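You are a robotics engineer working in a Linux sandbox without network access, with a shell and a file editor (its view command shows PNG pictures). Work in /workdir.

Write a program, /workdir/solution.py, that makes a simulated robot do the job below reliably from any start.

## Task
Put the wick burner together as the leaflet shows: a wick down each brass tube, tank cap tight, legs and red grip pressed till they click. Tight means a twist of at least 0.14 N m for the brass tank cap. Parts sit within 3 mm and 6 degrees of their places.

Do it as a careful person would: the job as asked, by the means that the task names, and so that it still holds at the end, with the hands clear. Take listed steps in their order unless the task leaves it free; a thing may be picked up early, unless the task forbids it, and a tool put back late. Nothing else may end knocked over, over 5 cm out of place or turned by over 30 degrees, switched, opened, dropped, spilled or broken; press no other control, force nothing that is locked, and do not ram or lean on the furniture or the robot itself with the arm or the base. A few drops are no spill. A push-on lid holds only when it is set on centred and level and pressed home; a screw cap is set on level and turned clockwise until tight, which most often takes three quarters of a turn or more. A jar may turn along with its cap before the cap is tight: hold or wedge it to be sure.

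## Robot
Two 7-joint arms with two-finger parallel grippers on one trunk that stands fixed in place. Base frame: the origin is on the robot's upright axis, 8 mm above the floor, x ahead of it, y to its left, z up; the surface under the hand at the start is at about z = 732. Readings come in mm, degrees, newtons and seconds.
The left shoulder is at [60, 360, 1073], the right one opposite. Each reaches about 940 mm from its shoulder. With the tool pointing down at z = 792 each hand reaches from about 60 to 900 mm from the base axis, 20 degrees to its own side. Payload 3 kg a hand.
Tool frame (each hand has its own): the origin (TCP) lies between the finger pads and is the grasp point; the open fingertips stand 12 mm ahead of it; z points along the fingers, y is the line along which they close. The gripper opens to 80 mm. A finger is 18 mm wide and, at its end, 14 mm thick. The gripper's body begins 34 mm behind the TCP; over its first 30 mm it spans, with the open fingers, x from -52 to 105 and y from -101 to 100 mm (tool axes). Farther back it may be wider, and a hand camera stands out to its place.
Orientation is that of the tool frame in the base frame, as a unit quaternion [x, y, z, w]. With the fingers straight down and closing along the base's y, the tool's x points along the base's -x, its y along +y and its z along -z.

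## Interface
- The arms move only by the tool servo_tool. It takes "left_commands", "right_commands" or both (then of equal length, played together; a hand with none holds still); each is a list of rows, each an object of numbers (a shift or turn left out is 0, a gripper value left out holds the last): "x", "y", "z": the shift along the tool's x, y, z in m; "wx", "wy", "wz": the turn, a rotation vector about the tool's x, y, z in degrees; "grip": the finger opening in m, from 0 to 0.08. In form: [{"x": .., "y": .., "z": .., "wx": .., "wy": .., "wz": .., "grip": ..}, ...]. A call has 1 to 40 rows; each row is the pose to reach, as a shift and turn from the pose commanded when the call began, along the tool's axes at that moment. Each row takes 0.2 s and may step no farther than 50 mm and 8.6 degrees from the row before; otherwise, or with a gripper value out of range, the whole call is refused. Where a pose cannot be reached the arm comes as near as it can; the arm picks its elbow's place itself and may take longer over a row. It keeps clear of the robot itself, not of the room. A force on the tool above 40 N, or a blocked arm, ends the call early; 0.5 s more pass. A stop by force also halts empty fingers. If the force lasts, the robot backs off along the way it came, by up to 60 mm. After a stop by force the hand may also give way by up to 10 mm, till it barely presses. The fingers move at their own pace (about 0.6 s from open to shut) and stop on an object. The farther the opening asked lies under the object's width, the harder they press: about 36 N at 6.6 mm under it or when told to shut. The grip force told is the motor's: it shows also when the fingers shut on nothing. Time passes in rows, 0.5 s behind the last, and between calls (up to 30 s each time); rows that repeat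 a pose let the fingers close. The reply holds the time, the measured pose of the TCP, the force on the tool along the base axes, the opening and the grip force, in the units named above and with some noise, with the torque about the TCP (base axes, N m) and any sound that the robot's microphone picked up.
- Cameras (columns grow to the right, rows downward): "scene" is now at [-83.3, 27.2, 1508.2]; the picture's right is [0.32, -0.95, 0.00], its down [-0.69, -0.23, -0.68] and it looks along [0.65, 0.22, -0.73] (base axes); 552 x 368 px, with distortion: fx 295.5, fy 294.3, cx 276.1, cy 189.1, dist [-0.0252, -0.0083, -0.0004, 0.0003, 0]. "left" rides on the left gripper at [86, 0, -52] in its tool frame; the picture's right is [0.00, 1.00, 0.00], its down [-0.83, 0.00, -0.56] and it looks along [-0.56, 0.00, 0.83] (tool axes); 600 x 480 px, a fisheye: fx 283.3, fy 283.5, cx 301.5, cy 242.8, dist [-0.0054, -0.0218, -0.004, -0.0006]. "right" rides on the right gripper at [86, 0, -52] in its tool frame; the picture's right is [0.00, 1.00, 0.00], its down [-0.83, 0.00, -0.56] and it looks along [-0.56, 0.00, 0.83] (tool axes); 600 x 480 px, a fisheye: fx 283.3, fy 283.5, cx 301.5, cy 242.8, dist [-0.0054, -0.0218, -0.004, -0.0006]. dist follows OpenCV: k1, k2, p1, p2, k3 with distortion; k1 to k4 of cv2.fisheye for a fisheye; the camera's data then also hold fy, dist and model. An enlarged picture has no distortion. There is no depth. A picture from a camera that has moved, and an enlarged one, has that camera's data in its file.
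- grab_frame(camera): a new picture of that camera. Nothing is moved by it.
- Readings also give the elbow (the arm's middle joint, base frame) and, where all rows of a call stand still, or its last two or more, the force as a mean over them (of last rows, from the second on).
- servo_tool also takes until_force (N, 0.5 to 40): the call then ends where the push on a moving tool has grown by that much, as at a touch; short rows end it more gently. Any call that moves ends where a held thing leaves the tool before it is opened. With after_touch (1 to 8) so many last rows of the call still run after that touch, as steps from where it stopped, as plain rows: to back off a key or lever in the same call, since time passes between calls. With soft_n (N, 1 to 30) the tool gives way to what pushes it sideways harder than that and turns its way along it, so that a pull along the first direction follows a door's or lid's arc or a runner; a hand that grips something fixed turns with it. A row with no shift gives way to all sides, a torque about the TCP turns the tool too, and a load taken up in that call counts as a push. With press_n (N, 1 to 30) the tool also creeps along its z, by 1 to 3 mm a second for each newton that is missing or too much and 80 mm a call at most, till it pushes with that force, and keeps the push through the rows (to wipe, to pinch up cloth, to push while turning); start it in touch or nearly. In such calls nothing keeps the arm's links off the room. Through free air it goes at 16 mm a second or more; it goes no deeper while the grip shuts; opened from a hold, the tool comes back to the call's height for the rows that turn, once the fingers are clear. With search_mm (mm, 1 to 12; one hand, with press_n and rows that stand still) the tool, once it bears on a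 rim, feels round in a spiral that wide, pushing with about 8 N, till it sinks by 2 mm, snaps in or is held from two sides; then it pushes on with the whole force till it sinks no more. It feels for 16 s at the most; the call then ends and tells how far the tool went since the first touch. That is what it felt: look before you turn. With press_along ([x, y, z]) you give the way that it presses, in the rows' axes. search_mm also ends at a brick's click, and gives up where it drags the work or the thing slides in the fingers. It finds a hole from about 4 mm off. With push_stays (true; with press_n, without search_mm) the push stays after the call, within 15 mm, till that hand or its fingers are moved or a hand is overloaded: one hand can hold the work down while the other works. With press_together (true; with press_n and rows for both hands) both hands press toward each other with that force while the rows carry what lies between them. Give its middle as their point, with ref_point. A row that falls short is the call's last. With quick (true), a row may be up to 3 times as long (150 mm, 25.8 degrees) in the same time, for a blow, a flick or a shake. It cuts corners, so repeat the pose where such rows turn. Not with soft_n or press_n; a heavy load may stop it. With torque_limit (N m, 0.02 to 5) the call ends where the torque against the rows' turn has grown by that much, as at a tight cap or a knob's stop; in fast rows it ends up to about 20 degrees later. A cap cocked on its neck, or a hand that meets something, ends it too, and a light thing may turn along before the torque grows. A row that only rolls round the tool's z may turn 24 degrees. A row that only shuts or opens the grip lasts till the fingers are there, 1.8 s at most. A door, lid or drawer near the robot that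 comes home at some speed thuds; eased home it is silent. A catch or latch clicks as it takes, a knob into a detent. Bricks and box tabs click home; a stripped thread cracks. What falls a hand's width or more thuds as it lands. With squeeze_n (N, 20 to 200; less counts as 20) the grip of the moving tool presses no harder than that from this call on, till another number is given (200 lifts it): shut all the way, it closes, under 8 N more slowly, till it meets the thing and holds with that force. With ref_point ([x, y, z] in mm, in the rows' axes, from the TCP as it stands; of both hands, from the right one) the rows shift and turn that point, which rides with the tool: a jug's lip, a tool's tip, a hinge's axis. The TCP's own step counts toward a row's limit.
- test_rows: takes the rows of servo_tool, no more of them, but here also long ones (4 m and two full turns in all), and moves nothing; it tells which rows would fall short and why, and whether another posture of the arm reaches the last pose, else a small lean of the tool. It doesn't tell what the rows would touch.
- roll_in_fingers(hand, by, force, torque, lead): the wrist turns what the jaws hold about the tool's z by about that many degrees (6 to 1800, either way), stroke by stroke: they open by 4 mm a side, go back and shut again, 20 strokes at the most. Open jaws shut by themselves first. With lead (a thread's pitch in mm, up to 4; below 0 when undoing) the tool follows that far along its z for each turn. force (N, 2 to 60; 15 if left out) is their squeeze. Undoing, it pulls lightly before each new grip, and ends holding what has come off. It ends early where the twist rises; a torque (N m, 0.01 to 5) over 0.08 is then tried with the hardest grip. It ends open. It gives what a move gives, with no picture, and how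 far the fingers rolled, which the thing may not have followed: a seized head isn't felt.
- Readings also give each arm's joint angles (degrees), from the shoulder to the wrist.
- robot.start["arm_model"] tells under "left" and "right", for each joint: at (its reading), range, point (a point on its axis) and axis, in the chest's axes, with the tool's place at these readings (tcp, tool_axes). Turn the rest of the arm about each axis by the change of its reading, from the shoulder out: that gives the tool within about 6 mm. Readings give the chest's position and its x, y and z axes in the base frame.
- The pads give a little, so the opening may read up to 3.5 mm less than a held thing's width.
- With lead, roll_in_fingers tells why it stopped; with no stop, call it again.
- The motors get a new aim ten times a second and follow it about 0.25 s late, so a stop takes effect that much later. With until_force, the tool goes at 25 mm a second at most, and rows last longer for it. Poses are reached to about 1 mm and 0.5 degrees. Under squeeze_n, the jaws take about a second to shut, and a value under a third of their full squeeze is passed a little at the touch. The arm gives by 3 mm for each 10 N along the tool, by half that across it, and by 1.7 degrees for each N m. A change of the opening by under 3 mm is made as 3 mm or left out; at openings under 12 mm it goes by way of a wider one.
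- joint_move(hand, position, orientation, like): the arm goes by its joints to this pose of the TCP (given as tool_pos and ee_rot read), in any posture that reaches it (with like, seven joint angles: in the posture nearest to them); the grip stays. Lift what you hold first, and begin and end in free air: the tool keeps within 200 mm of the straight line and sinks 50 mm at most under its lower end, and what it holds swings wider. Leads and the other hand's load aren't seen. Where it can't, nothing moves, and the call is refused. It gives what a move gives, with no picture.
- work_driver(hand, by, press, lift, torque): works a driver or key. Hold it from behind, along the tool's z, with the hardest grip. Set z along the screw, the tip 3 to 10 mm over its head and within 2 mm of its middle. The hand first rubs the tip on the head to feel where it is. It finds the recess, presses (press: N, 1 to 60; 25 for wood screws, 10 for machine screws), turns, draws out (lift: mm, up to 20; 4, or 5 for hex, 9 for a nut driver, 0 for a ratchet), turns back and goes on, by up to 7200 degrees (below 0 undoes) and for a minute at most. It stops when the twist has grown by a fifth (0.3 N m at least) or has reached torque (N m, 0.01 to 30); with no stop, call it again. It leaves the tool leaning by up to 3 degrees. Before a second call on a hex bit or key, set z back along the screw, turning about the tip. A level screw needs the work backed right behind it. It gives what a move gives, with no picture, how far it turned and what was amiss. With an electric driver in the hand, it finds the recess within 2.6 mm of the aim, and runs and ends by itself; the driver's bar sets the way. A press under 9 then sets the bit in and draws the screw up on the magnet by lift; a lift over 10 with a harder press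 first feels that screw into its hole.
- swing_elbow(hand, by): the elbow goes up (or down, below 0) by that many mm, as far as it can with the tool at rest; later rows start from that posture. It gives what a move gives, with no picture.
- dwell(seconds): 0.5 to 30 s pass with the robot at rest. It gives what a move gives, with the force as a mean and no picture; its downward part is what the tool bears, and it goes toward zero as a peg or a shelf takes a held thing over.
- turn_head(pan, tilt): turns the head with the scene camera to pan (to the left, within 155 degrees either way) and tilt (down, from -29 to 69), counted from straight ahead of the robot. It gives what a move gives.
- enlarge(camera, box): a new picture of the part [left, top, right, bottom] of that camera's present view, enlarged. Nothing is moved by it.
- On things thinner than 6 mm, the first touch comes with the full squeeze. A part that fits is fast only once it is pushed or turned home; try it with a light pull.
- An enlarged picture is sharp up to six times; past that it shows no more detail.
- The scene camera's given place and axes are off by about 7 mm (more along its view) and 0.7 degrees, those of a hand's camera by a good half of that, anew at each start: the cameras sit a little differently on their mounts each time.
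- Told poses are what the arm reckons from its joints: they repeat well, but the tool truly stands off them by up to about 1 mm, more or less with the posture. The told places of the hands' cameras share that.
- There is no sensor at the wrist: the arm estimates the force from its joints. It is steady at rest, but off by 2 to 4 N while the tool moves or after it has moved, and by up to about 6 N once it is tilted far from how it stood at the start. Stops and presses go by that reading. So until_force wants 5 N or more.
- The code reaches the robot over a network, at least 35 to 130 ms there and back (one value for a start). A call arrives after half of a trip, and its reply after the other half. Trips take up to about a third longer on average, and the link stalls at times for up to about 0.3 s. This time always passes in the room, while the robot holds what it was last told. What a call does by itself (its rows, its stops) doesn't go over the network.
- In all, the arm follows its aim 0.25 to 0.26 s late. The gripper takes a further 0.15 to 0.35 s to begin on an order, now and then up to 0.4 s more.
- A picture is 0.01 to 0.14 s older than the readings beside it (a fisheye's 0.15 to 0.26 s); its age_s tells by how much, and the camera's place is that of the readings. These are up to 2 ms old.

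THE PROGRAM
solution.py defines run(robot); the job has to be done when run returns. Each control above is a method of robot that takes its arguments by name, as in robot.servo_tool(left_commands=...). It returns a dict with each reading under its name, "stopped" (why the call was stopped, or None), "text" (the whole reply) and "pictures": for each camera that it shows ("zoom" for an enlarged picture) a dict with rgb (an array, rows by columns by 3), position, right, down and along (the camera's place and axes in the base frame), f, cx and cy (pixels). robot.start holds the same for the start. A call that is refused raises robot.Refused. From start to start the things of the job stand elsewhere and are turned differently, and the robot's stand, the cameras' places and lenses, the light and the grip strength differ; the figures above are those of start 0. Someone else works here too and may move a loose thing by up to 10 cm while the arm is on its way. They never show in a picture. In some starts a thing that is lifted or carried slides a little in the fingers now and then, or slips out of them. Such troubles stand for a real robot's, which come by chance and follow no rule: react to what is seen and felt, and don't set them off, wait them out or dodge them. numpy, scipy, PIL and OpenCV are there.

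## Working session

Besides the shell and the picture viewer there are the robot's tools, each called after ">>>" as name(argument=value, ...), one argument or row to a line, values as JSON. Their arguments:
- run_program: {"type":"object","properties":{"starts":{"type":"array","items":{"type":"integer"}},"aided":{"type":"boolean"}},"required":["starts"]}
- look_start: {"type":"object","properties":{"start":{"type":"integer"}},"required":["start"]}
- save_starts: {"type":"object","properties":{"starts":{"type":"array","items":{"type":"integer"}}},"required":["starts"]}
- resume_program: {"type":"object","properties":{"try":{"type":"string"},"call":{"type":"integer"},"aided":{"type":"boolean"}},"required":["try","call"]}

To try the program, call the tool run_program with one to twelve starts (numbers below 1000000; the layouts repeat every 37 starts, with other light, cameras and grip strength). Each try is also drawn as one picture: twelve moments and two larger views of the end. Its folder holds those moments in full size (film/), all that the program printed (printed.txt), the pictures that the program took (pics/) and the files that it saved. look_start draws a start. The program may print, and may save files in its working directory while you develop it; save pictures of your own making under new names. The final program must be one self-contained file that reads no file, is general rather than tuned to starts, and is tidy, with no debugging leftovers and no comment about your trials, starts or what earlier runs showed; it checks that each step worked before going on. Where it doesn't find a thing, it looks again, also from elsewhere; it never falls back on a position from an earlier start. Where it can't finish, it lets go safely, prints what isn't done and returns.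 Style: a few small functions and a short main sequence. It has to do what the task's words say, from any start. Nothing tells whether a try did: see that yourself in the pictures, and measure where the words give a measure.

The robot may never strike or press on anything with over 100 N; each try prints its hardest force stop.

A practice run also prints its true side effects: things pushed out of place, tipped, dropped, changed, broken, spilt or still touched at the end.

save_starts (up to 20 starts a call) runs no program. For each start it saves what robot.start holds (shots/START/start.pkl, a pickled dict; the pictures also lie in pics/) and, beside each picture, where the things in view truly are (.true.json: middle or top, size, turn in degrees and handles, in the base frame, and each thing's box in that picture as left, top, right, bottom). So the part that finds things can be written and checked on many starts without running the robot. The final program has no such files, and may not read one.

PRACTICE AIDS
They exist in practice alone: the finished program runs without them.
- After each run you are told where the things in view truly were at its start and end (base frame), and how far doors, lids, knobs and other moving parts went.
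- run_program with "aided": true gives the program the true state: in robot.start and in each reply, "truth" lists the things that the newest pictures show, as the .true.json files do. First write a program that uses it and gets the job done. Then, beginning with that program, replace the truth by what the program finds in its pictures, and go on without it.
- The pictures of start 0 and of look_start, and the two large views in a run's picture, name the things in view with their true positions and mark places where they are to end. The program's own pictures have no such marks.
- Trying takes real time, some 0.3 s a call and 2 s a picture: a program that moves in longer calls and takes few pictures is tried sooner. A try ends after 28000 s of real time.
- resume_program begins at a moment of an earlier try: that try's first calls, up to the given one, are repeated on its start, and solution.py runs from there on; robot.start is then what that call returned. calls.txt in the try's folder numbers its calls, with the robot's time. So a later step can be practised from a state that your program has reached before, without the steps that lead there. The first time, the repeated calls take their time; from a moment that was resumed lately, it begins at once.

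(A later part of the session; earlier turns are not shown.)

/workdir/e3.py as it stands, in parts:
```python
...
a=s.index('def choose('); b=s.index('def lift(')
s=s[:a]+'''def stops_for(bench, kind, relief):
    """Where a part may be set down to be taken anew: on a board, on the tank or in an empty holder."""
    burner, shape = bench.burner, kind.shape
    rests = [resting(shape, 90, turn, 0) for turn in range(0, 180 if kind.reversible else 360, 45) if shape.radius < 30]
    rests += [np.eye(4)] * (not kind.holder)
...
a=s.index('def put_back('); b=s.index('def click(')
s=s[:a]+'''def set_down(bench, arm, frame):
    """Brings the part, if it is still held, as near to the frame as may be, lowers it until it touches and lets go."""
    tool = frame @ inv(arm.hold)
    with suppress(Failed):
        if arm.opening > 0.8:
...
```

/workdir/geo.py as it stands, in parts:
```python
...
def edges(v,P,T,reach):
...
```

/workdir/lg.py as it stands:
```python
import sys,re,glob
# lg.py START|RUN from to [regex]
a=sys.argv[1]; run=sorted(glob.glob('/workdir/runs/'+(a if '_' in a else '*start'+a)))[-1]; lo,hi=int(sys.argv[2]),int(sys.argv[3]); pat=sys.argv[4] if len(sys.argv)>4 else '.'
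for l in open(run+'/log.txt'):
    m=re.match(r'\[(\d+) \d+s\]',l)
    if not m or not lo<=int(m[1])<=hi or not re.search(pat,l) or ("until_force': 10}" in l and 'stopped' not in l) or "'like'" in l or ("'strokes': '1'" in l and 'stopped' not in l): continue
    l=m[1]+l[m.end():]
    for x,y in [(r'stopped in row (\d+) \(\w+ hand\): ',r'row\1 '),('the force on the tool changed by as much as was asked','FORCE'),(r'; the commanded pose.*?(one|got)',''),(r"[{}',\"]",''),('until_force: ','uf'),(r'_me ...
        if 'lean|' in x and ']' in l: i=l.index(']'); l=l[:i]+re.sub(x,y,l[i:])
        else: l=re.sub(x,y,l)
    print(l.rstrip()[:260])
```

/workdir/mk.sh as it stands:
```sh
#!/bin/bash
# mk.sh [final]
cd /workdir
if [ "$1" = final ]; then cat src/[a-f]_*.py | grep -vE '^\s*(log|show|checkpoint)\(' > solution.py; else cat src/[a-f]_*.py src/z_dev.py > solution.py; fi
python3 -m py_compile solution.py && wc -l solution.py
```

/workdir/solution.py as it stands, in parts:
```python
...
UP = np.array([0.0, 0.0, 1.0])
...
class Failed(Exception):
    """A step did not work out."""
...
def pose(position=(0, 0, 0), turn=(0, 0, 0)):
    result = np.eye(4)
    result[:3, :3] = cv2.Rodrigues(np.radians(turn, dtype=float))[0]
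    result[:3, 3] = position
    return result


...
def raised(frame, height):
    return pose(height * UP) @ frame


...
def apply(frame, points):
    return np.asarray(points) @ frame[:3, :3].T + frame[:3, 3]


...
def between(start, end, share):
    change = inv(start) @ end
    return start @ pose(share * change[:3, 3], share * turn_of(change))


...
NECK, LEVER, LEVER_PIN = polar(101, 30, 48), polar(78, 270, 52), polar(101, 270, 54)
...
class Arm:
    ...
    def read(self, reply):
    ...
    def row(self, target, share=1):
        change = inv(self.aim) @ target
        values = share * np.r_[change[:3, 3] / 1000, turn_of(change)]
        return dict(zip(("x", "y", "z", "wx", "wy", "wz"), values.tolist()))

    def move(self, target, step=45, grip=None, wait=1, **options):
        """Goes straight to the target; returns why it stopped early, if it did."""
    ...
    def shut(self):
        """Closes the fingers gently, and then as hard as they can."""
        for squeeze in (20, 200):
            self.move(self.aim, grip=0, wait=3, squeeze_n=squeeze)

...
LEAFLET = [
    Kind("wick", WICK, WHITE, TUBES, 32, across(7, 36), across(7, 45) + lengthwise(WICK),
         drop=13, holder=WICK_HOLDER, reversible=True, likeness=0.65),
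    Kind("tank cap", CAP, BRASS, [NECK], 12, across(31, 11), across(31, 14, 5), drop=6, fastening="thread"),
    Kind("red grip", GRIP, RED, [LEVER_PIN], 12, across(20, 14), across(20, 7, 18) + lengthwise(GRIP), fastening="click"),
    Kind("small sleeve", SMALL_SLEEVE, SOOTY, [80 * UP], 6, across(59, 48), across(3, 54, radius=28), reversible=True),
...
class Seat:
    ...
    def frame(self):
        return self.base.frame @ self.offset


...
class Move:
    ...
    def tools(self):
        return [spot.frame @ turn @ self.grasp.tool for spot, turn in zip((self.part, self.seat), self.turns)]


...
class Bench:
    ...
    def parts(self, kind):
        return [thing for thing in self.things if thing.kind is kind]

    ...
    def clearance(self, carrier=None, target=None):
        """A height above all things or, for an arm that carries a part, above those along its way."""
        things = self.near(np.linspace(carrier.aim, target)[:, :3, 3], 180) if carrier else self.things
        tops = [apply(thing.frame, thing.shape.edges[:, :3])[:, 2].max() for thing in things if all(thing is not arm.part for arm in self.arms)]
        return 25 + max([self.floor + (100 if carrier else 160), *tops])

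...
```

>>> run_program(
  starts=[245,247,249,281,310,352,405,463,512,777,1234,40021],
)

```text
start 245: the program ran to its end; ended at 1385 s after 614 calls; force stops 0; side effects: none; picture: runs/035_start245/film.png
truly, at the start (base frame, mm): wick burner tank middle [745.0, -36.0, 792.0], turned -83.0 degrees; cotton wick middle [525.0, 348.0, 783.0], turned 9.0 degrees; cotton wick middle [555.0, 352.0, 783.0], turned 9.0 degrees; cotton wick middle [584.0, 357.0, 783.0], turned 9.0 degrees; cotton wick middle [614.0, 362.0, 783.0], turned 9.0 degrees; cotton wick middle [644.0, 367.0, 783.0], turned 9.0 degrees; cotton wick middle [673.0, 371.0, 783.0], turned 9.0 degrees; cotton wick middle [703.0, 376.0, 783.0], turned 9.0 degrees; cotton wick middle [732.0, 381.0, 783.0], turned 9.0 degrees; small pierced sleeve middle [675.0, -370.0, 790.0], turned -171.0 degrees; large pierced sleeve middle [780.0, -262.0, 790.0], turned -171.0 degrees; burner jacket middle [828.0, -418.0, 802.0], turned -11.0 degrees; flame spreader middle [659.0, -296.0, 772.0], turned -171.0 degrees; pan ring middle [655.0, 200.0, 770.0], turned -171.0 degrees; burner leg middle [659.0, -489.0, 836.0], turned -171.0 degrees; burner leg middle [708.0, -481.0, 836.0], turned -171.0 degrees
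truly, at the end (base frame, mm): wick burner tank middle [745.0, -38.0, 792.0], turned -84.0 degrees; cotton wick middle [724.0, -1.0, 821.0], turned -56.0 degrees; cotton wick middle [704.0, -26.0, 821.0], turned 2.0 degrees; cotton wick middle [708.0, -58.0, 821.0], turned -57.0 degrees; cotton wick middle [782.0, -17.0, 821.0], turned 9.0 degrees; cotton wick middle [732.0, -79.0, 821.0], turned -35.0 degrees; cotton wick middle [756.0, 3.0, 821.0], turned -15.0 degrees; cotton wick middle [765.0, -75.0, 821.0], turned -2.0 degrees; cotton wick middle [786.0, -50.0, 821.0], turned -2.0 degrees; small pierced sleeve middle [745.0, -39.0, 860.0], turned -105.0 degrees; large pierced sleeve middle [745.0, -39.0, 860.0], turned -164.0 degrees; burner jacket middle [745.0, -39.0, 872.0], turned 18.0 degrees; flame spreader middle [745.0, -38.0, 899.0], turned -155.0 degrees; pan ring middle [742.0, -47.0, 936.0], turned 156.0 degrees; burner leg middle [844.0, -28.0, 867.0], turned -153.0 degrees; burner leg middle [704.0, -130.0, 867.0], turned -126.0 degrees
The burner is assembled.

start 247: the program ran to its end; ended at 1578 s after 683 calls; force stops 0; side effects: none; picture: runs/035_start247/film.png
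truly, at the start (base frame, mm): wick burner tank middle [711.0, 9.0, 786.0], turned -94.0 degrees; cotton wick middle [574.0, 434.0, 777.0], turned -2.0 degrees; cotton wick middle [604.0, 434.0, 777.0], turned -2.0 degrees; cotton wick middle [634.0, 433.0, 777.0], turned -2.0 degrees; cotton wick middle [664.0, 432.0, 777.0], turned -2.0 degrees; cotton wick middle [694.0, 431.0, 777.0], turned -2.0 degrees; cotton wick middle [724.0, 430.0, 777.0], turned -2.0 degrees; cotton wick middle [754.0, 429.0, 777.0], turned -2.0 degrees; cotton wick middle [784.0, 428.0, 777.0], turned -2.0 degrees; small pierced sleeve middle [586.0, -298.0, 784.0], turned 178.0 degrees; large pierced sleeve middle [709.0, -212.0, 784.0], turned 178.0 degrees; burner jacket middle [702.0, -362.0, 796.0], turned 178.0 degrees; flame spreader middle [583.0, -223.0, 766.0], turned 178.0 degrees; pan ring middle [674.0, 265.0, 764.0], turned 178.0 degrees; burner leg middle [548.0, -412.0, 830.0], turned 178.0 degrees; burner leg middle [597.0, -414.0, 830.0], turned 178.0 degrees
truly, at the end (base frame, mm): wick burner tank middle [711.0, 8.0, 786.0], turned -94.0 degrees; cotton wick middle [692.0, -30.0, 815.0], turned -44.0 degrees; cotton wick middle [730.0, 47.0, 815.0], turned -34.0 degrees; cotton wick middle [749.0, -11.0, 815.0], turned -46.0 degrees; cotton wick middle [725.0, -32.0, 815.0], turned -47.0 degrees; cotton wick middle [752.0, 22.0, 815.0], turned -48.0 degrees; cotton wick middle [670.0, -5.0, 815.0], turned -44.0 degrees; cotton wick middle [698.0, 49.0, 815.0], turned -36.0 degrees; cotton wick middle [673.0, 28.0, 815.0], turned -44.0 degrees; small pierced sleeve middle [711.0, 8.0, 854.0], turned -111.0 degrees; large pierced sleeve middle [712.0, 8.0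, 854.0], turned -158.0 degrees; burner jacket middle [712.0, 8.0, 866.0], turned -125.0 degrees; flame spreader middle [712.0, 9.0, 893.0], turned -132.0 degrees; pan ring middle [707.0, 17.0, 930.0], turned 25.0 degrees; burner leg middle [668.0, 98.0, 861.0], turned -143.0 degrees; burner leg middle [655.0, -74.0, 861.0], turned -144.0 degrees
436 stopped in row 8 (right hand): the held thing left the tool; the comma
The burner is assembled.

start 249: the program ran to its end; ended at 1546 s after 662 calls; force stops 0; side effects: none; picture: runs/035_start249/film.png
truly, at the start (base frame, mm): wick burner tank middle [775.0, -163.0, 794.0], turned -79.0 degrees; cotton wick middle [567.0, 238.0, 785.0], turned 9.0 degrees; cotton wick middle [596.0, 243.0, 785.0], turned 9.0 degrees; cotton wick middle [626.0, 248.0, 785.0], turned 9.0 degrees; cotton wick middle [655.0, 252.0, 785.0], turned 9.0 degrees; cotton wick middle [685.0, 257.0, 785.0], turned 9.0 degrees; cotton wick middle [715.0, 262.0, 785.0], turned 9.0 degrees; cotton wick middle [744.0, 267.0, 785.0], turned 9.0 degrees; cotton wick middle [774.0, 272.0, 785.0], turned 9.0 degrees; small pierced sleeve middle [730.0, -478.0, 792.0], turned -169.0 degrees; large pierced sleeve middle [831.0, -367.0, 792.0], turned -169.0 degrees; burner jacket middle [857.0, -514.0, 804.0], turned -169.0 degrees; flame spreader middle [711.0, -405.0, 773.0], turned -169.0 degrees; pan ring middle [645.0, 65.0, 772.0], turned -85.0 degrees; burner leg middle [718.0, -597.0, 837.0], turned -169.0 degrees; burner leg middle [767.0, -588.0, 837.0], turned -169.0 degrees
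truly, at the end (base frame, mm): wick burner tank middle [777.0, -162.0, 794.0], turned -78.0 degrees; cotton wick middle [819.0, -170.0, 823.0], turned -29.0 degrees; cotton wick middle [801.0, -197.0, 823.0], turned -26.0 degrees; cotton wick middle [813.0, -138.0, 823.0], turned -20.0 degrees; cotton wick middle [769.0, -204.0, 823.0], turned -19.0 degrees; cotton wick middle [735.0, -154.0, 823.0], turned -49.0 degrees; cotton wick middle [753.0, -126.0, 823.0], turned -39.0 degrees; cotton wick middle [741.0, -186.0, 823.0], turned -8.0 degrees; cotton wick middle [785.0, -120.0, 823.0], turned 2.0 degrees; small pierced sleeve middle [777.0, -162.0, 862.0], turned -134.0 degrees; large pierced sleeve middle [777.0, -161.0, 862.0], turned -129.0 degrees; burner jacket middle [776.0, -161.0, 874.0], turned -137.0 degrees; flame spreader middle [777.0, -161.0, 900.0], turned -132.0 degrees; pan ring middle [786.0, -160.0, 938.0], turned -78.0 degrees; burner leg middle [875.0, -142.0, 868.0], turned -125.0 degrees; burner leg middle [745.0, -257.0, 868.0], turned -105.0 degrees
443 the flame spreader is not where it should be
The burner is assembled.

start 281: the program ran to its end; ended at 1428 s after 637 calls; force stops 0; side effects: none; picture: runs/035_start281/film.png
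truly, at the start (base frame, mm): wick burner tank middle [685.0, -59.0, 778.0], turned -96.0 degrees; cotton wick middle [640.0, 372.0, 769.0], turned -10.0 degrees; cotton wick middle [670.0, 367.0, 769.0], turned -10.0 degrees; cotton wick middle [699.0, 361.0, 769.0], turned -10.0 degrees; cotton wick middle [729.0, 356.0, 769.0], turned -10.0 degrees; cotton wick middle [758.0, 350.0, 769.0], turned -10.0 degrees; cotton wick middle [788.0, 345.0, 769.0], turned -10.0 degrees; cotton wick middle [817.0, 339.0, 769.0], turned -10.0 degrees; cotton wick middle [847.0, 334.0, 769.0], turned -10.0 degrees; small pierced sleeve middle [543.0, -354.0, 776.0], turned 170.0 degrees; large pierced sleeve middle [677.0, -288.0, 776.0], turned 170.0 degrees; burner jacket middle [648.0, -435.0, 788.0], turned 170.0 degrees; flame spreader middle [551.0, -280.0, 758.0], turned 170.0 degrees; pan ring middle [741.0, 205.0, 756.0], turned 66.0 degrees; burner leg middle [488.0, -461.0, 822.0], turned 170.0 degrees; burner leg middle [537.0, -470.0, 822.0], turned 170.0 degrees
truly, at the end (base frame, mm): wick burner tank middle [687.0, -59.0, 778.0], turned -97.0 degrees; cotton wick middle [723.0, -80.0, 807.0], turned -37.0 degrees; cotton wick middle [698.0, -101.0, 807.0], turned -56.0 degrees; cotton wick middle [727.0, -48.0, 807.0], turned -30.0 degrees; cotton wick middle [666.0, -96.0, 807.0], turned -45.0 degrees; cotton wick middle [707.0, -22.0, 807.0], turned -34.0 degrees; cotton wick middle [645.0, -71.0, 807.0], turned -45.0 degrees; cotton wick middle [675.0, -17.0, 807.0], turned -45.0 degrees; cotton wick middle [648.0, -38.0, 807.0], turned -57.0 degrees; small pierced sleeve middle [687.0, -60.0, 846.0], turned -92.0 degrees; large pierced sleeve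 middle [687.0, -59.0, 846.0], turned -171.0 degrees; burner jacket middle [686.0, -59.0, 858.0], turned -148.0 degrees; flame spreader middle [686.0, -59.0, 885.0], turned -167.0 degrees; pan ring middle [683.0, -51.0, 922.0], turned 24.0 degrees; burner leg middle [786.0, -71.0, 853.0], turned -147.0 degrees; burner leg middle [627.0, -139.0, 853.0], turned -156.0 degrees
The burner is assembled.

start 310: the program ran to its end; ended at 1504 s after 663 calls; force stops 0; side effects: none; picture: runs/035_start310/film.png
truly, at the start (base frame, mm): wick burner tank middle [730.0, -334.0, 789.0], turned 178.0 degrees; cotton wick middle [582.0, 104.0, 780.0], turned -3.0 degrees; cotton wick middle [612.0, 103.0, 780.0], turned -3.0 degrees; cotton wick middle [642.0, 101.0, 780.0], turned -3.0 degrees; cotton wick middle [672.0, 99.0, 780.0], turned -3.0 degrees; cotton wick middle [702.0, 97.0, 780.0], turned -3.0 degrees; cotton wick middle [732.0, 96.0, 780.0], turned -3.0 degrees; cotton wick middle [762.0, 94.0, 780.0], turned -3.0 degrees; cotton wick middle [792.0, 92.0, 780.0], turned -3.0 degrees; small pierced sleeve middle [597.0, -632.0, 787.0], turned 178.0 degrees; large pierced sleeve middle [720.0, -546.0, 787.0], turned 178.0 degrees; burner jacket middle [713.0, -696.0, 799.0], turned 178.0 degrees; flame spreader middle [595.0, -557.0, 768.0], turned 178.0 degrees; pan ring middle [751.0, -70.0, 767.0], turned -163.0 degrees; burner leg middle [557.0, -745.0, 832.0], turned 178.0 degrees; burner leg middle [607.0, -747.0, 832.0], turned 178.0 degrees
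truly, at the end (base frame, mm): wick burner tank middle [729.0, -334.0, 789.0], turned 177.0 degrees; cotton wick middle [688.0, -349.0, 818.0], turned -21.0 degrees; cotton wick middle [768.0, -353.0, 818.0], turned -53.0 degrees; cotton wick middle [691.0, -315.0, 818.0], turned -27.0 degrees; cotton wick middle [770.0, -319.0, 818.0], turned -32.0 degrees; cotton wick middle [744.0, -374.0, 818.0], turned -41.0 degrees; cotton wick middle [711.0, -373.0, 818.0], turned -39.0 degrees; cotton wick middle [715.0, -294.0, 818.0], turned -18.0 degrees; cotton wick middle [748.0, -295.0, 818.0], turned -50.0 degrees; small pierced sleeve middle [730.0, -334.0, 857.0], turned -110.0 degrees; large pierced sleeve middle [730.0, -335.0, 857.0], turned -176.0 degrees; burner jacket middle [728.0, -333.0, 869.0], turned -164.0 degrees; flame spreader middle [731.0, -334.0, 895.0], turned -165.0 degrees; pan ring middle [729.0, -344.0, 933.0], turned 177.0 degrees; burner leg middle [725.0, -434.0, 863.0], turned -146.0 degrees; burner leg middle [645.0, -280.0, 863.0], turned -147.0 degrees
44 the wick does not come away
129 the wick does not come away
The burner is assembled.

start 352: the program ran to its end; ended at 1442 s after 627 calls; force stops 0; side effects: none; picture: runs/035_start352/film.png
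truly, at the start (base frame, mm): wick burner tank middle [707.0, -70.0, 781.0], turned -79.0 degrees; cotton wick middle [498.0, 330.0, 772.0], turned 11.0 degrees; cotton wick middle [527.0, 336.0, 772.0], turned 11.0 degrees; cotton wick middle [556.0, 342.0, 772.0], turned 11.0 degrees; cotton wick middle [586.0, 348.0, 772.0], turned 11.0 degrees; cotton wick middle [615.0, 354.0, 772.0], turned 11.0 degrees; cotton wick middle [645.0, 360.0, 772.0], turned 11.0 degrees; cotton wick middle [674.0, 366.0, 772.0], turned 11.0 degrees; cotton wick middle [703.0, 372.0, 772.0], turned 11.0 degrees; small pierced sleeve middle [710.0, -381.0, 779.0], turned -166.0 degrees; large pierced sleeve middle [805.0, -266.0, 779.0], turned -166.0 degrees; burner jacket middle [839.0, -412.0, 791.0], turned -166.0 degrees; flame spreader middle [688.0, -310.0, 761.0], turned -166.0 degrees; pan ring middle [633.0, 188.0, 759.0], turned -169.0 degrees; burner leg middle [703.0, -501.0, 825.0], turned -166.0 degrees; burner leg middle [752.0, -489.0, 825.0], turned -166.0 degrees
truly, at the end (base frame, mm): wick burner tank middle [708.0, -72.0, 781.0], turned -80.0 degrees; cotton wick middle [672.0, -94.0, 810.0], turned -30.0 degrees; cotton wick middle [717.0, -30.0, 810.0], turned -20.0 degrees; cotton wick middle [684.0, -35.0, 810.0], turned -20.0 degrees; cotton wick middle [666.0, -62.0, 810.0], turned -29.0 degrees; cotton wick middle [698.0, -113.0, 810.0], turned 1.0 degrees; cotton wick middle [750.0, -81.0, 810.0], turned -8.0 degrees; cotton wick middle [731.0, -108.0, 810.0], turned -17.0 degrees; cotton wick middle [744.0, -48.0, 810.0], turned -7.0 degrees; small pierced sleeve middle [708.0, -72.0, 849.0], turned -126.0 degrees; large pierced sleeve middle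 [707.0, -71.0, 849.0], turned -174.0 degrees; burner jacket middle [707.0, -72.0, 861.0], turned -142.0 degrees; flame spreader middle [708.0, -72.0, 888.0], turned -146.0 degrees; pan ring middle [704.0, -80.0, 925.0], turned 159.0 degrees; burner leg middle [806.0, -54.0, 856.0], turned -96.0 degrees; burner leg middle [674.0, -166.0, 856.0], turned -116.0 degrees
The burner is assembled.

start 405: the program ran to its end; ended at 1384 s after 610 calls; force stops 0; side effects: none; picture: runs/035_start405/film.png
truly, at the start (base frame, mm): wick burner tank middle [721.0, -233.0, 783.0], turned -87.0 degrees; cotton wick middle [550.0, 185.0, 774.0], turned 5.0 degrees; cotton wick middle [580.0, 188.0, 774.0], turned 5.0 degrees; cotton wick middle [610.0, 190.0, 774.0], turned 5.0 degrees; cotton wick middle [639.0, 192.0, 774.0], turned 5.0 degrees; cotton wick middle [669.0, 195.0, 774.0], turned 5.0 degrees; cotton wick middle [699.0, 197.0, 774.0], turned 5.0 degrees; cotton wick middle [729.0, 200.0, 774.0], turned 5.0 degrees; cotton wick middle [759.0, 202.0, 774.0], turned 5.0 degrees; small pierced sleeve middle [597.0, -558.0, 781.0], turned 176.0 degrees; large pierced sleeve middle [761.0, -441.0, 781.0], turned -177.0 degrees; burner jacket middle [768.0, -590.0, 793.0], turned -177.0 degrees; flame spreader middle [637.0, -463.0, 763.0], turned -177.0 degrees; pan ring middle [655.0, 34.0, 761.0], turned -98.0 degrees; burner leg middle [618.0, -655.0, 827.0], turned -177.0 degrees; burner leg middle [668.0, -652.0, 827.0], turned -177.0 degrees
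truly, at the end (base frame, mm): wick burner tank middle [721.0, -235.0, 783.0], turned -89.0 degrees; cotton wick middle [762.0, -251.0, 812.0], turned -53.0 degrees; cotton wick middle [739.0, -274.0, 812.0], turned -43.0 degrees; cotton wick middle [760.0, -218.0, 812.0], turned -15.0 degrees; cotton wick middle [706.0, -275.0, 812.0], turned -23.0 degrees; cotton wick middle [683.0, -253.0, 812.0], turned -45.0 degrees; cotton wick middle [737.0, -195.0, 812.0], turned -25.0 degrees; cotton wick middle [704.0, -197.0, 812.0], turned -2.0 degrees; cotton wick middle [681.0, -220.0, 812.0], turned -24.0 degrees; small pierced sleeve middle [722.0, -235.0, 851.0], turned -157.0 degrees; large pierced sleeve middle [722.0, -235.0, 851.0], turned 167.0 degrees; burner jacket middle [722.0, -235.0, 863.0], turned -162.0 degrees; flame spreader middle [723.0, -236.0, 890.0], turned -176.0 degrees; pan ring middle [717.0, -244.0, 927.0], turned 152.0 degrees; burner leg middle [821.0, -233.0, 858.0], turned -95.0 degrees; burner leg middle [674.0, -323.0, 858.0], turned -115.0 degrees
The burner is assembled.

start 463: the program ran to its end; ended at 1449 s after 643 calls; force stops 0; side effects: none; picture: runs/035_start463/film.png
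truly, at the start (base frame, mm): wick burner tank middle [707.0, -70.0, 784.0], turned -79.0 degrees; cotton wick middle [498.0, 330.0, 775.0], turned 11.0 degrees; cotton wick middle [527.0, 336.0, 775.0], turned 11.0 degrees; cotton wick middle [556.0, 342.0, 775.0], turned 11.0 degrees; cotton wick middle [586.0, 348.0, 775.0], turned 11.0 degrees; cotton wick middle [615.0, 354.0, 775.0], turned 11.0 degrees; cotton wick middle [645.0, 360.0, 775.0], turned 11.0 degrees; cotton wick middle [674.0, 366.0, 775.0], turned 11.0 degrees; cotton wick middle [703.0, 372.0, 775.0], turned 11.0 degrees; small pierced sleeve middle [710.0, -381.0, 782.0], turned -166.0 degrees; large pierced sleeve middle [805.0, -266.0, 782.0], turned -166.0 degrees; burner jacket middle [839.0, -412.0, 794.0], turned -166.0 degrees; flame spreader middle [688.0, -310.0, 763.0], turned -166.0 degrees; pan ring middle [633.0, 188.0, 762.0], turned -169.0 degrees; burner leg middle [703.0, -501.0, 827.0], turned -166.0 degrees; burner leg middle [752.0, -489.0, 827.0], turned -166.0 degrees
truly, at the end (base frame, mm): wick burner tank middle [707.0, -74.0, 784.0], turned -81.0 degrees; cotton wick middle [717.0, -33.0, 813.0], turned -22.0 degrees; cotton wick middle [670.0, -96.0, 813.0], turned -33.0 degrees; cotton wick middle [685.0, -37.0, 813.0], turned -15.0 degrees; cotton wick middle [665.0, -63.0, 813.0], turned -39.0 degrees; cotton wick middle [697.0, -116.0, 813.0], turned -2.0 degrees; cotton wick middle [748.0, -84.0, 813.0], turned -8.0 degrees; cotton wick middle [729.0, -111.0, 813.0], turned -30.0 degrees; cotton wick middle [743.0, -52.0, 813.0], turned -9.0 degrees; small pierced sleeve middle [706.0, -74.0, 852.0], turned -103.0 degrees; large pierced sleeve middle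 [707.0, -74.0, 852.0], turned -146.0 degrees; burner jacket middle [707.0, -74.0, 864.0], turned -137.0 degrees; flame spreader middle [708.0, -74.0, 890.0], turned -159.0 degrees; pan ring middle [704.0, -83.0, 928.0], turned 159.0 degrees; burner leg middle [806.0, -59.0, 858.0], turned -98.0 degrees; burner leg middle [671.0, -167.0, 858.0], turned -118.0 degrees
The burner is assembled.

start 512: the program ran to its end; ended at 1354 s after 604 calls; force stops 0; side effects: none; picture: runs/035_start512/film.png
truly, at the start (base frame, mm): wick burner tank middle [786.0, -163.0, 787.0], turned -83.0 degrees; cotton wick middle [573.0, 221.0, 778.0], turned 10.0 degrees; cotton wick middle [602.0, 226.0, 778.0], turned 10.0 degrees; cotton wick middle [632.0, 231.0, 778.0], turned 10.0 degrees; cotton wick middle [661.0, 236.0, 778.0], turned 10.0 degrees; cotton wick middle [691.0, 241.0, 778.0], turned 10.0 degrees; cotton wick middle [721.0, 246.0, 778.0], turned 10.0 degrees; cotton wick middle [750.0, 251.0, 778.0], turned 10.0 degrees; cotton wick middle [780.0, 256.0, 778.0], turned 10.0 degrees; small pierced sleeve middle [739.0, -493.0, 785.0], turned -173.0 degrees; large pierced sleeve middle [847.0, -389.0, 785.0], turned -173.0 degrees; burner jacket middle [863.0, -538.0, 797.0], turned -173.0 degrees; flame spreader middle [725.0, -419.0, 767.0], turned -173.0 degrees; pan ring middle [676.0, 89.0, 765.0], turned -83.0 degrees; burner leg middle [718.0, -611.0, 831.0], turned -173.0 degrees; burner leg middle [768.0, -605.0, 831.0], turned -173.0 degrees
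truly, at the end (base frame, mm): wick burner tank middle [787.0, -163.0, 787.0], turned -83.0 degrees; cotton wick middle [828.0, -175.0, 816.0], turned -19.0 degrees; cotton wick middle [809.0, -201.0, 816.0], turned -22.0 degrees; cotton wick middle [824.0, -143.0, 816.0], turned -34.0 degrees; cotton wick middle [776.0, -204.0, 816.0], turned -18.0 degrees; cotton wick middle [799.0, -122.0, 816.0], turned -27.0 degrees; cotton wick middle [750.0, -185.0, 816.0], turned 2.0 degrees; cotton wick middle [766.0, -126.0, 816.0], turned -4.0 degrees; cotton wick middle [746.0, -152.0, 816.0], turned -13.0 degrees; small pierced sleeve middle [787.0, -164.0, 855.0], turned -126.0 degrees; large pierced sleeve middle [788.0, -163.0, 855.0], turned -156.0 degrees; burner jacket middle [788.0, -163.0, 867.0], turned -155.0 degrees; flame spreader middle [788.0, -163.0, 894.0], turned -146.0 degrees; pan ring middle [798.0, -162.0, 931.0], turned -83.0 degrees; burner leg middle [887.0, -152.0, 862.0], turned -135.0 degrees; burner leg middle [748.0, -255.0, 862.0], turned -125.0 degrees
The burner is assembled.

start 777: the program ran to its end; ended at 1398 s after 612 calls; force stops 0; side effects: none; picture: runs/035_start777/film.png
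truly, at the start (base frame, mm): wick burner tank middle [593.0, 255.0, 780.0], turned -50.0 degrees; cotton wick middle [282.0, 533.0, 771.0], turned 37.0 degrees; cotton wick middle [306.0, 552.0, 771.0], turned 37.0 degrees; cotton wick middle [329.0, 570.0, 771.0], turned 37.0 degrees; cotton wick middle [353.0, 588.0, 771.0], turned 37.0 degrees; cotton wick middle [377.0, 606.0, 771.0], turned 37.0 degrees; cotton wick middle [401.0, 624.0, 771.0], turned 37.0 degrees; cotton wick middle [425.0, 643.0, 771.0], turned 37.0 degrees; cotton wick middle [449.0, 661.0, 771.0], turned 37.0 degrees; small pierced sleeve middle [754.0, -27.0, 778.0], turned -143.0 degrees; large pierced sleeve middle [794.0, 117.0, 778.0], turned -143.0 degrees; burner jacket middle [894.0, -9.0, 790.0], turned -153.0 degrees; flame spreader middle [704.0, 29.0, 760.0], turned -143.0 degrees; pan ring middle [462.0, 496.0, 758.0], turned -65.0 degrees; burner leg middle [796.0, -140.0, 824.0], turned -143.0 degrees; burner leg middle [835.0, -110.0, 824.0], turned -143.0 degrees
truly, at the end (base frame, mm): wick burner tank middle [592.0, 254.0, 780.0], turned -52.0 degrees; cotton wick middle [629.0, 233.0, 809.0], turned -10.0 degrees; cotton wick middle [603.0, 212.0, 809.0], turned -12.0 degrees; cotton wick middle [570.0, 216.0, 809.0], turned -22.0 degrees; cotton wick middle [580.0, 295.0, 809.0], turned -10.0 degrees; cotton wick middle [550.0, 241.0, 809.0], turned -11.0 degrees; cotton wick middle [555.0, 274.0, 809.0], turned -11.0 degrees; cotton wick middle [613.0, 291.0, 809.0], turned -1.0 degrees; cotton wick middle [633.0, 265.0, 809.0], turned -11.0 degrees; small pierced sleeve middle [592.0, 253.0, 848.0], turned -135.0 degrees; large pierced sleeve middle [592.0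, 253.0, 848.0], turned -165.0 degrees; burner jacket middle [592.0, 254.0, 860.0], turned -146.0 degrees; flame spreader middle [593.0, 252.0, 887.0], turned -166.0 degrees; pan ring middle [599.0, 259.0, 924.0], turned -51.0 degrees; burner leg middle [499.0, 290.0, 855.0], turned -96.0 degrees; burner leg middle [607.0, 155.0, 855.0], turned -105.0 degrees
The burner is assembled.

start 1234: the program ran to its end; ended at 1415 s after 634 calls; force stops 0; side effects: none; picture: runs/035_start1234/film.png
truly, at the start (base frame, mm): wick burner tank middle [711.0, -271.0, 778.0], turned -87.0 degrees; cotton wick middle [533.0, 148.0, 769.0], turned 3.0 degrees; cotton wick middle [563.0, 149.0, 769.0], turned 3.0 degrees; cotton wick middle [593.0, 151.0, 769.0], turned 3.0 degrees; cotton wick middle [623.0, 153.0, 769.0], turned 3.0 degrees; cotton wick middle [653.0, 155.0, 769.0], turned 3.0 degrees; cotton wick middle [683.0, 157.0, 769.0], turned 3.0 degrees; cotton wick middle [713.0, 158.0, 769.0], turned 3.0 degrees; cotton wick middle [743.0, 160.0, 769.0], turned 3.0 degrees; small pierced sleeve middle [616.0, -574.0, 776.0], turned -176.0 degrees; large pierced sleeve middle [729.0, -476.0, 776.0], turned -176.0 degrees; burner jacket middle [737.0, -626.0, 788.0], turned -176.0 degrees; flame spreader middle [606.0, -500.0, 757.0], turned -176.0 degrees; pan ring middle [599.0, 2.0, 756.0], turned 166.0 degrees; burner leg middle [589.0, -691.0, 821.0], turned -176.0 degrees; burner leg middle [638.0, -688.0, 821.0], turned -176.0 degrees
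truly, at the end (base frame, mm): wick burner tank middle [713.0, -273.0, 778.0], turned -88.0 degrees; cotton wick middle [752.0, -256.0, 807.0], turned -33.0 degrees; cotton wick middle [753.0, -288.0, 807.0], turned -41.0 degrees; cotton wick middle [697.0, -314.0, 807.0], turned -34.0 degrees; cotton wick middle [674.0, -291.0, 807.0], turned -33.0 degrees; cotton wick middle [673.0, -259.0, 807.0], turned -24.0 degrees; cotton wick middle [695.0, -234.0, 807.0], turned -24.0 degrees; cotton wick middle [728.0, -233.0, 807.0], turned -34.0 degrees; cotton wick middle [731.0, -312.0, 807.0], turned -26.0 degrees; small pierced sleeve middle [712.0, -273.0, 846.0], turned -114.0 degrees; large pierced sleeve middle [714.0, -273.0, 846.0], turned -130.0 degrees; burner jacket middle [713.0, -274.0, 858.0], turned -148.0 degrees; flame spreader middle [713.0, -274.0, 884.0], turned -154.0 degrees; pan ring middle [710.0, -281.0, 922.0], turned 152.0 degrees; burner leg middle [666.0, -362.0, 853.0], turned -92.0 degrees; burner leg middle [660.0, -189.0, 853.0], turned -172.0 degrees
536 stopped in row 4 (right hand): the held thing left the tool; the comma
The burner is assembled.

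start 40021: the program ran to its end; ended at 1496 s after 673 calls; force stops 0; side effects: none; picture: runs/035_start40021/film.png
truly, at the start (base frame, mm): wick burner tank middle [627.0, -316.0, 784.0], turned -103.0 degrees; cotton wick middle [607.0, 122.0, 775.0], turned -13.0 degrees; cotton wick middle [636.0, 116.0, 775.0], turned -13.0 degrees; cotton wick middle [665.0, 109.0, 775.0], turned -13.0 degrees; cotton wick middle [694.0, 102.0, 775.0], turned -13.0 degrees; cotton wick middle [723.0, 95.0, 775.0], turned -13.0 degrees; cotton wick middle [753.0, 88.0, 775.0], turned -13.0 degrees; cotton wick middle [782.0, 81.0, 775.0], turned -13.0 degrees; cotton wick middle [811.0, 74.0, 775.0], turned -13.0 degrees; small pierced sleeve middle [473.0, -598.0, 782.0], turned 167.0 degrees; large pierced sleeve middle [610.0, -538.0, 782.0], turned 167.0 degrees; burner jacket middle [574.0, -684.0, 794.0], turned 167.0 degrees; flame spreader middle [485.0, -524.0, 763.0], turned 167.0 degrees; pan ring middle [735.0, -80.0, 762.0], turned -21.0 degrees; burner leg middle [413.0, -702.0, 827.0], turned 167.0 degrees; burner leg middle [461.0, -713.0, 827.0], turned 167.0 degrees
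truly, at the end (base frame, mm): wick burner tank middle [626.0, -318.0, 784.0], turned -105.0 degrees; cotton wick middle [601.0, -353.0, 813.0], turned -7.0 degrees; cotton wick middle [632.0, -361.0, 813.0], turned -59.0 degrees; cotton wick middle [669.0, -313.0, 813.0], turned -47.0 degrees; cotton wick middle [660.0, -344.0, 813.0], turned -56.0 degrees; cotton wick middle [653.0, -285.0, 813.0], turned -33.0 degrees; cotton wick middle [584.0, -324.0, 813.0], turned -11.0 degrees; cotton wick middle [621.0, -276.0, 813.0], turned -48.0 degrees; cotton wick middle [592.0, -292.0, 813.0], turned -48.0 degrees; small pierced sleeve middle [626.0, -318.0, 852.0], turned -108.0 degrees; large pierced sleeve middle [626.0, -318.0, 852.0], turned -149.0 degrees; burner jacket middle [627.0, -319.0, 864.0], turned -153.0 degrees; flame spreader middle [626.0, -318.0, 890.0], turned -167.0 degrees; pan ring middle [635.0, -321.0, 928.0], turned -105.0 degrees; burner leg middle [600.0, -222.0, 858.0], turned -136.0 degrees; burner leg middle [556.0, -390.0, 858.0], turned -137.0 degrees
The burner is assembled.
```

```bash
cd /workdir; for x in "310 38 62" "310 124 132" "247 426 475" "1234 526 560"; do set -- $x; echo == $1; python3 lg.py 035_start$1 $2 $3 | cut -c1-170 | grep -v squeeze_n:.20\  | head -22; done
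```

```text
== 310
38 o006 r8 [0.81 0.84] [582.8 104.2 755.0] lean 0.3 d [-0.3 -0.1 1.1] rot [0.1 0.0 0.]
40 r t142 uf7 [583.2 103.9 798.6] F [0.8 0.8 1.9] op 16.0 0.0
42 r t146 squeeze_n: 200 [583.1 104.2 798.8] F [0.9 0.8 1.8] op 7.1 24.7 [22.3 50.2 23.2 88.8 -24.9 46.1 15.4]
43 r t148 uf10 [582.9 104.1 823.9] F [0.9 -0.5 -1.5] op 0.0 20.8 stopped: row10 the held thing left the tool
44 SETBACK the wick does not come away
49 o007_burner r122 [0.69 0.69] [730.2 -333.7 744.5] lean 0.0
55 o008_inspect r3 [0.61 0.65] [582.6 103.7 754.9] lean 0.7
55 plan wick cost 15 hop 4+0 right w7 weak0 tilts [0 0]
62 o009 r3 [0.81] [581.8 103.2 757.5] lean 0.9 d [-0.8 -0.4 2.5] rot [0.2 -0.2 -0.]
== 310
125 r t301 uf7 [641.1 100.2 798.7] F [-0.1 -1.2 0.8] op 15.7 0.0
127 r t305 squeeze_n: 200 [641.1 100.3 798.9] F [-0.1 0.1 0.4] op 7.1 24.6 [14.1 56.0 30.0 84.5 -38.7 39.2 19.4]
128 r t307 uf10 [641.5 99.7 823.9] F [1.4 -0.6 0.3] op 0.0 21.5 stopped: row10 the held thing left the tool
129 SETBACK the wick does not come away
== 247
427 o098 r31 [0.85] [583.6 -223.6 752.0] lean 0.0 d [-0.7 -0.1 1.8] rot [0. 0. 0.]
429 o099 r31 [0.84 0.72] [583.3 -223.5 752.2] lean 0.0 d [-0.2 0.1 0.2] rot [0. 0. 0.]
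431 r t1010 uf7 [582.3 -223.5 779.6] F [-1.6 -0.9 1.8] op 24.2 0.0
433 r t1014 squeeze_n: 200 [582.4 -223.4 779.5] F [-1.9 -0.4 1.0] op 14.3 30.8 [-3.4 30.3 14.2 129.6 -45.9 16.7 72.0]
435 r t1018 [581.6 -223.1 940.5] F [-2.1 0.0 0.2] op 0.0 0.1 stopped: row8 the held thing left the tool heard: thud
436 SETBACK row8 the held thing left the tool
444 o100_burner r122 [0.68 0.64] [712.6 8.9 744.2] lean 0.0
450 o101_inspect r31 [0.72 0.75] [582.6 -224.7 751.7] lean 0.3
450 plan flame spreader cost 16 hop 5+1 right w15 weak0 tilts [-10 -10]
454 o102 r31 [0.85] [581.9 -224.8 752.0] lean 0.3 d [-0.7 -0.0 0.3] rot [-0. 0. 0.]
456 o103 r31 [0.74 0.78] [581.7 -224.4 752.9] lean 0.3 d [-0.1 0.4 0.8] rot [-0. 0. 0.]
458 r t1084 uf7 [580.9 -223.7 780.2] F [-0.7 -0.8 1.6] op 23.7 0.1
460 r t1088 squeeze_n: 200 [580.8 -223.8 780.2] F [0.0 -0.4 1.0] op 14.5 30.9 [3.5 29.2 8.1 130.6 -36.7 15.3 70.4]
464 o104_hold r31 [0.67] [712.8 8.6 925.4] lean 1.8 d [0.0 -0.4 0.6] rot [-0.8 -1.2 0.0]
465 o105 r122 [0.64] [711.1 7.6 742.9] lean 0.0 d [-1.5 -1.2 -1.3] rot [0. 0. -0.1]
467 o106_hold r31 [0.68] [711.4 7.2 897.7] lean 0.6 d [-0. -0.4 -0.0] rot [-0.0 -0.1 0.]
468 o107 r122 [0.62 0.71] [711.1 7.6 743.0] lean 0.0 d [0.0 0.0 0.1] rot [0. 0. -0.0]
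470 r t1108 uf7 [710.8 7.7 907.0] F [-1.4 -0.5 3.6] op 14.5 30.6
470 height [0.62 0.55 0.07]
== 1234
527 o130 r11 [0.80] [589.5 -692.0 750.8] lean 0.3 d [0.0 -0.6 -2.2] rot [-0.1 -0.2 0.]
529 o131 r11 [0.75 0.80] [589.2 -691.9 751.4] lean 0.3 d [-0.3 0.0 0.5] rot [0.0 -0.0 0.]
531 r t1157 uf7 [588.8 -691.9 869.4] F [-0.8 -0.4 -0.6] op 22.8 0.0
533 r t1160 squeeze_n: 200 [588.8 -692.0 869.5] F [-0.7 -0.4 -0.5] op 13.7 20.9 [-31.0 28.1 -1.2 111.1 1.3 40.5 -3.4]
535 r t1164 [588.6 -691.9 956.3] F [-0.5 0.6 0.1] op 0.0 19.8 stopped: row4 the held thing left the tool
536 SETBACK row4 the held thing left the tool
541 o132_burner r122 [0.63 0.63] [713.2 -273.2 734.5] lean 0.0
545 o133_inspect r7 [0.72 0.72] [588.1 -689.7 753.8] lean 2.4
545 plan leg cost 16 hop 5+1 right w14 weak0 tilts [2 0]
549 o134 r7 [0.78] [589.5 -690.7 751.9] lean 2.3 d [1.4 -0.9 -1.8] rot [-0.0 -0.1 -0.0]
551 o135 r7 [0.71 0.79] [589.6 -691.4 751.3] lean 2.1 d [0.0 -0.7 -0.6] rot [-0.1 0.0 0.]
553 r t1226 uf7 [589.3 -695.6 868.9] F [-1.0 0.5 0.2] op 23.4 0.0
555 r t1230 squeeze_n: 200 [589.2 -695.6 869.0] F [-1.2 0.4 0.2] op 13.8 20.2 [-30.7 29.1 -2.1 109.2 4.3 43.0 14.2]
559 o136_hold r7 [0.77] [665.4 -363.3 947.8] lean 0.5 d [-0.8 -1.1 -0.0] rot [-0.4 0.4 -0.]
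560 o137 r122 [0.71] [713.6 -272.4 734.0] lean 0.0 d [0.3 0.7 -0.5] rot [0. 0. -0.2]
```

```bash
cd /workdir; cp -r src old/src035; cat > x5.py <<'E'

# EXPERIMENT: each kind is let go once during the rise, with the real recovery
_place, rng = place, np.random.default_rng()
DROP = {k.name: int(rng.random() < 0.6) for k in LEAFLET}
DROP.update({'pan ring': 2, 'tank cap': 1, 'wick': 1, 'large sleeve': 1})
def place(bench, move):
    arm, name = move.arm, move.part.kind.name
    if DROP.get(name) and move.seat.base is bench.burner:
        DROP[name] -= 1
        target = move.tools()[1]
        way = arm.way(arm.aim, target, bench.clearance(arm, target), apply(arm.hold, arm.part.shape.edges[:, :3]))
        b = between(arm.aim, way[0], rng.uniform(0.3, 1)); n = int(norm((b - arm.aim)[:3, 3]) / 20) + 2
        log('DROP', name, 'height %.0f' % (25 + b[2, 3] - arm.aim[2, 3]), move.part.frame[:3, 3].round())
        rows = [arm.row(b, (j + 1) / n) for j in range(n)]; rows[-2]['grip'] = min(80, arm.width + 14) / 1000
        arm.read(bench.robot.servo_tool(**{arm.name + '_commands': rows})); arm.aim = arm.tool
        arm.move(raised(arm.aim, 20)); arm.shut()
        raise Failed('DEV DROP ' + name)
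    _place(bench, move)
def screw_tight(bench, cap): return True
_confirm = confirm
def confirm(bench, part, seat):
    if part.kind.name == 'tank cap': seat.offset = pose(NECK + 6.5 * UP)
    return _confirm(bench, part, seat)
_install2 = install
def install(bench, kind):
    global TIME_LIMIT
    TIME_LIMIT = max(a.time for a in bench.arms) + 500 + 100 * (kind.name == 'leg')
    try: _install2(bench, kind)
    except (Failed, Hopeless) as e:
        log('SETBACK', 'GAVE UP %s: %s' % (kind.name, e))
        for p in bench.parts(kind): p.sure = True
        if kind.name in ('leg', 'small sleeve'): raise
WICKS = 1
_log = log
def log(*a):
    if a[0] == 'SETBACK' and 'GAVE' not in str(a[1]): a = ('SETBACK ', *a[1:])
    _log(*a)
E
./mk.sh; cat x5.py >> solution.py; python3 -m py_compile solution.py
```

```text
1298 solution.py
```

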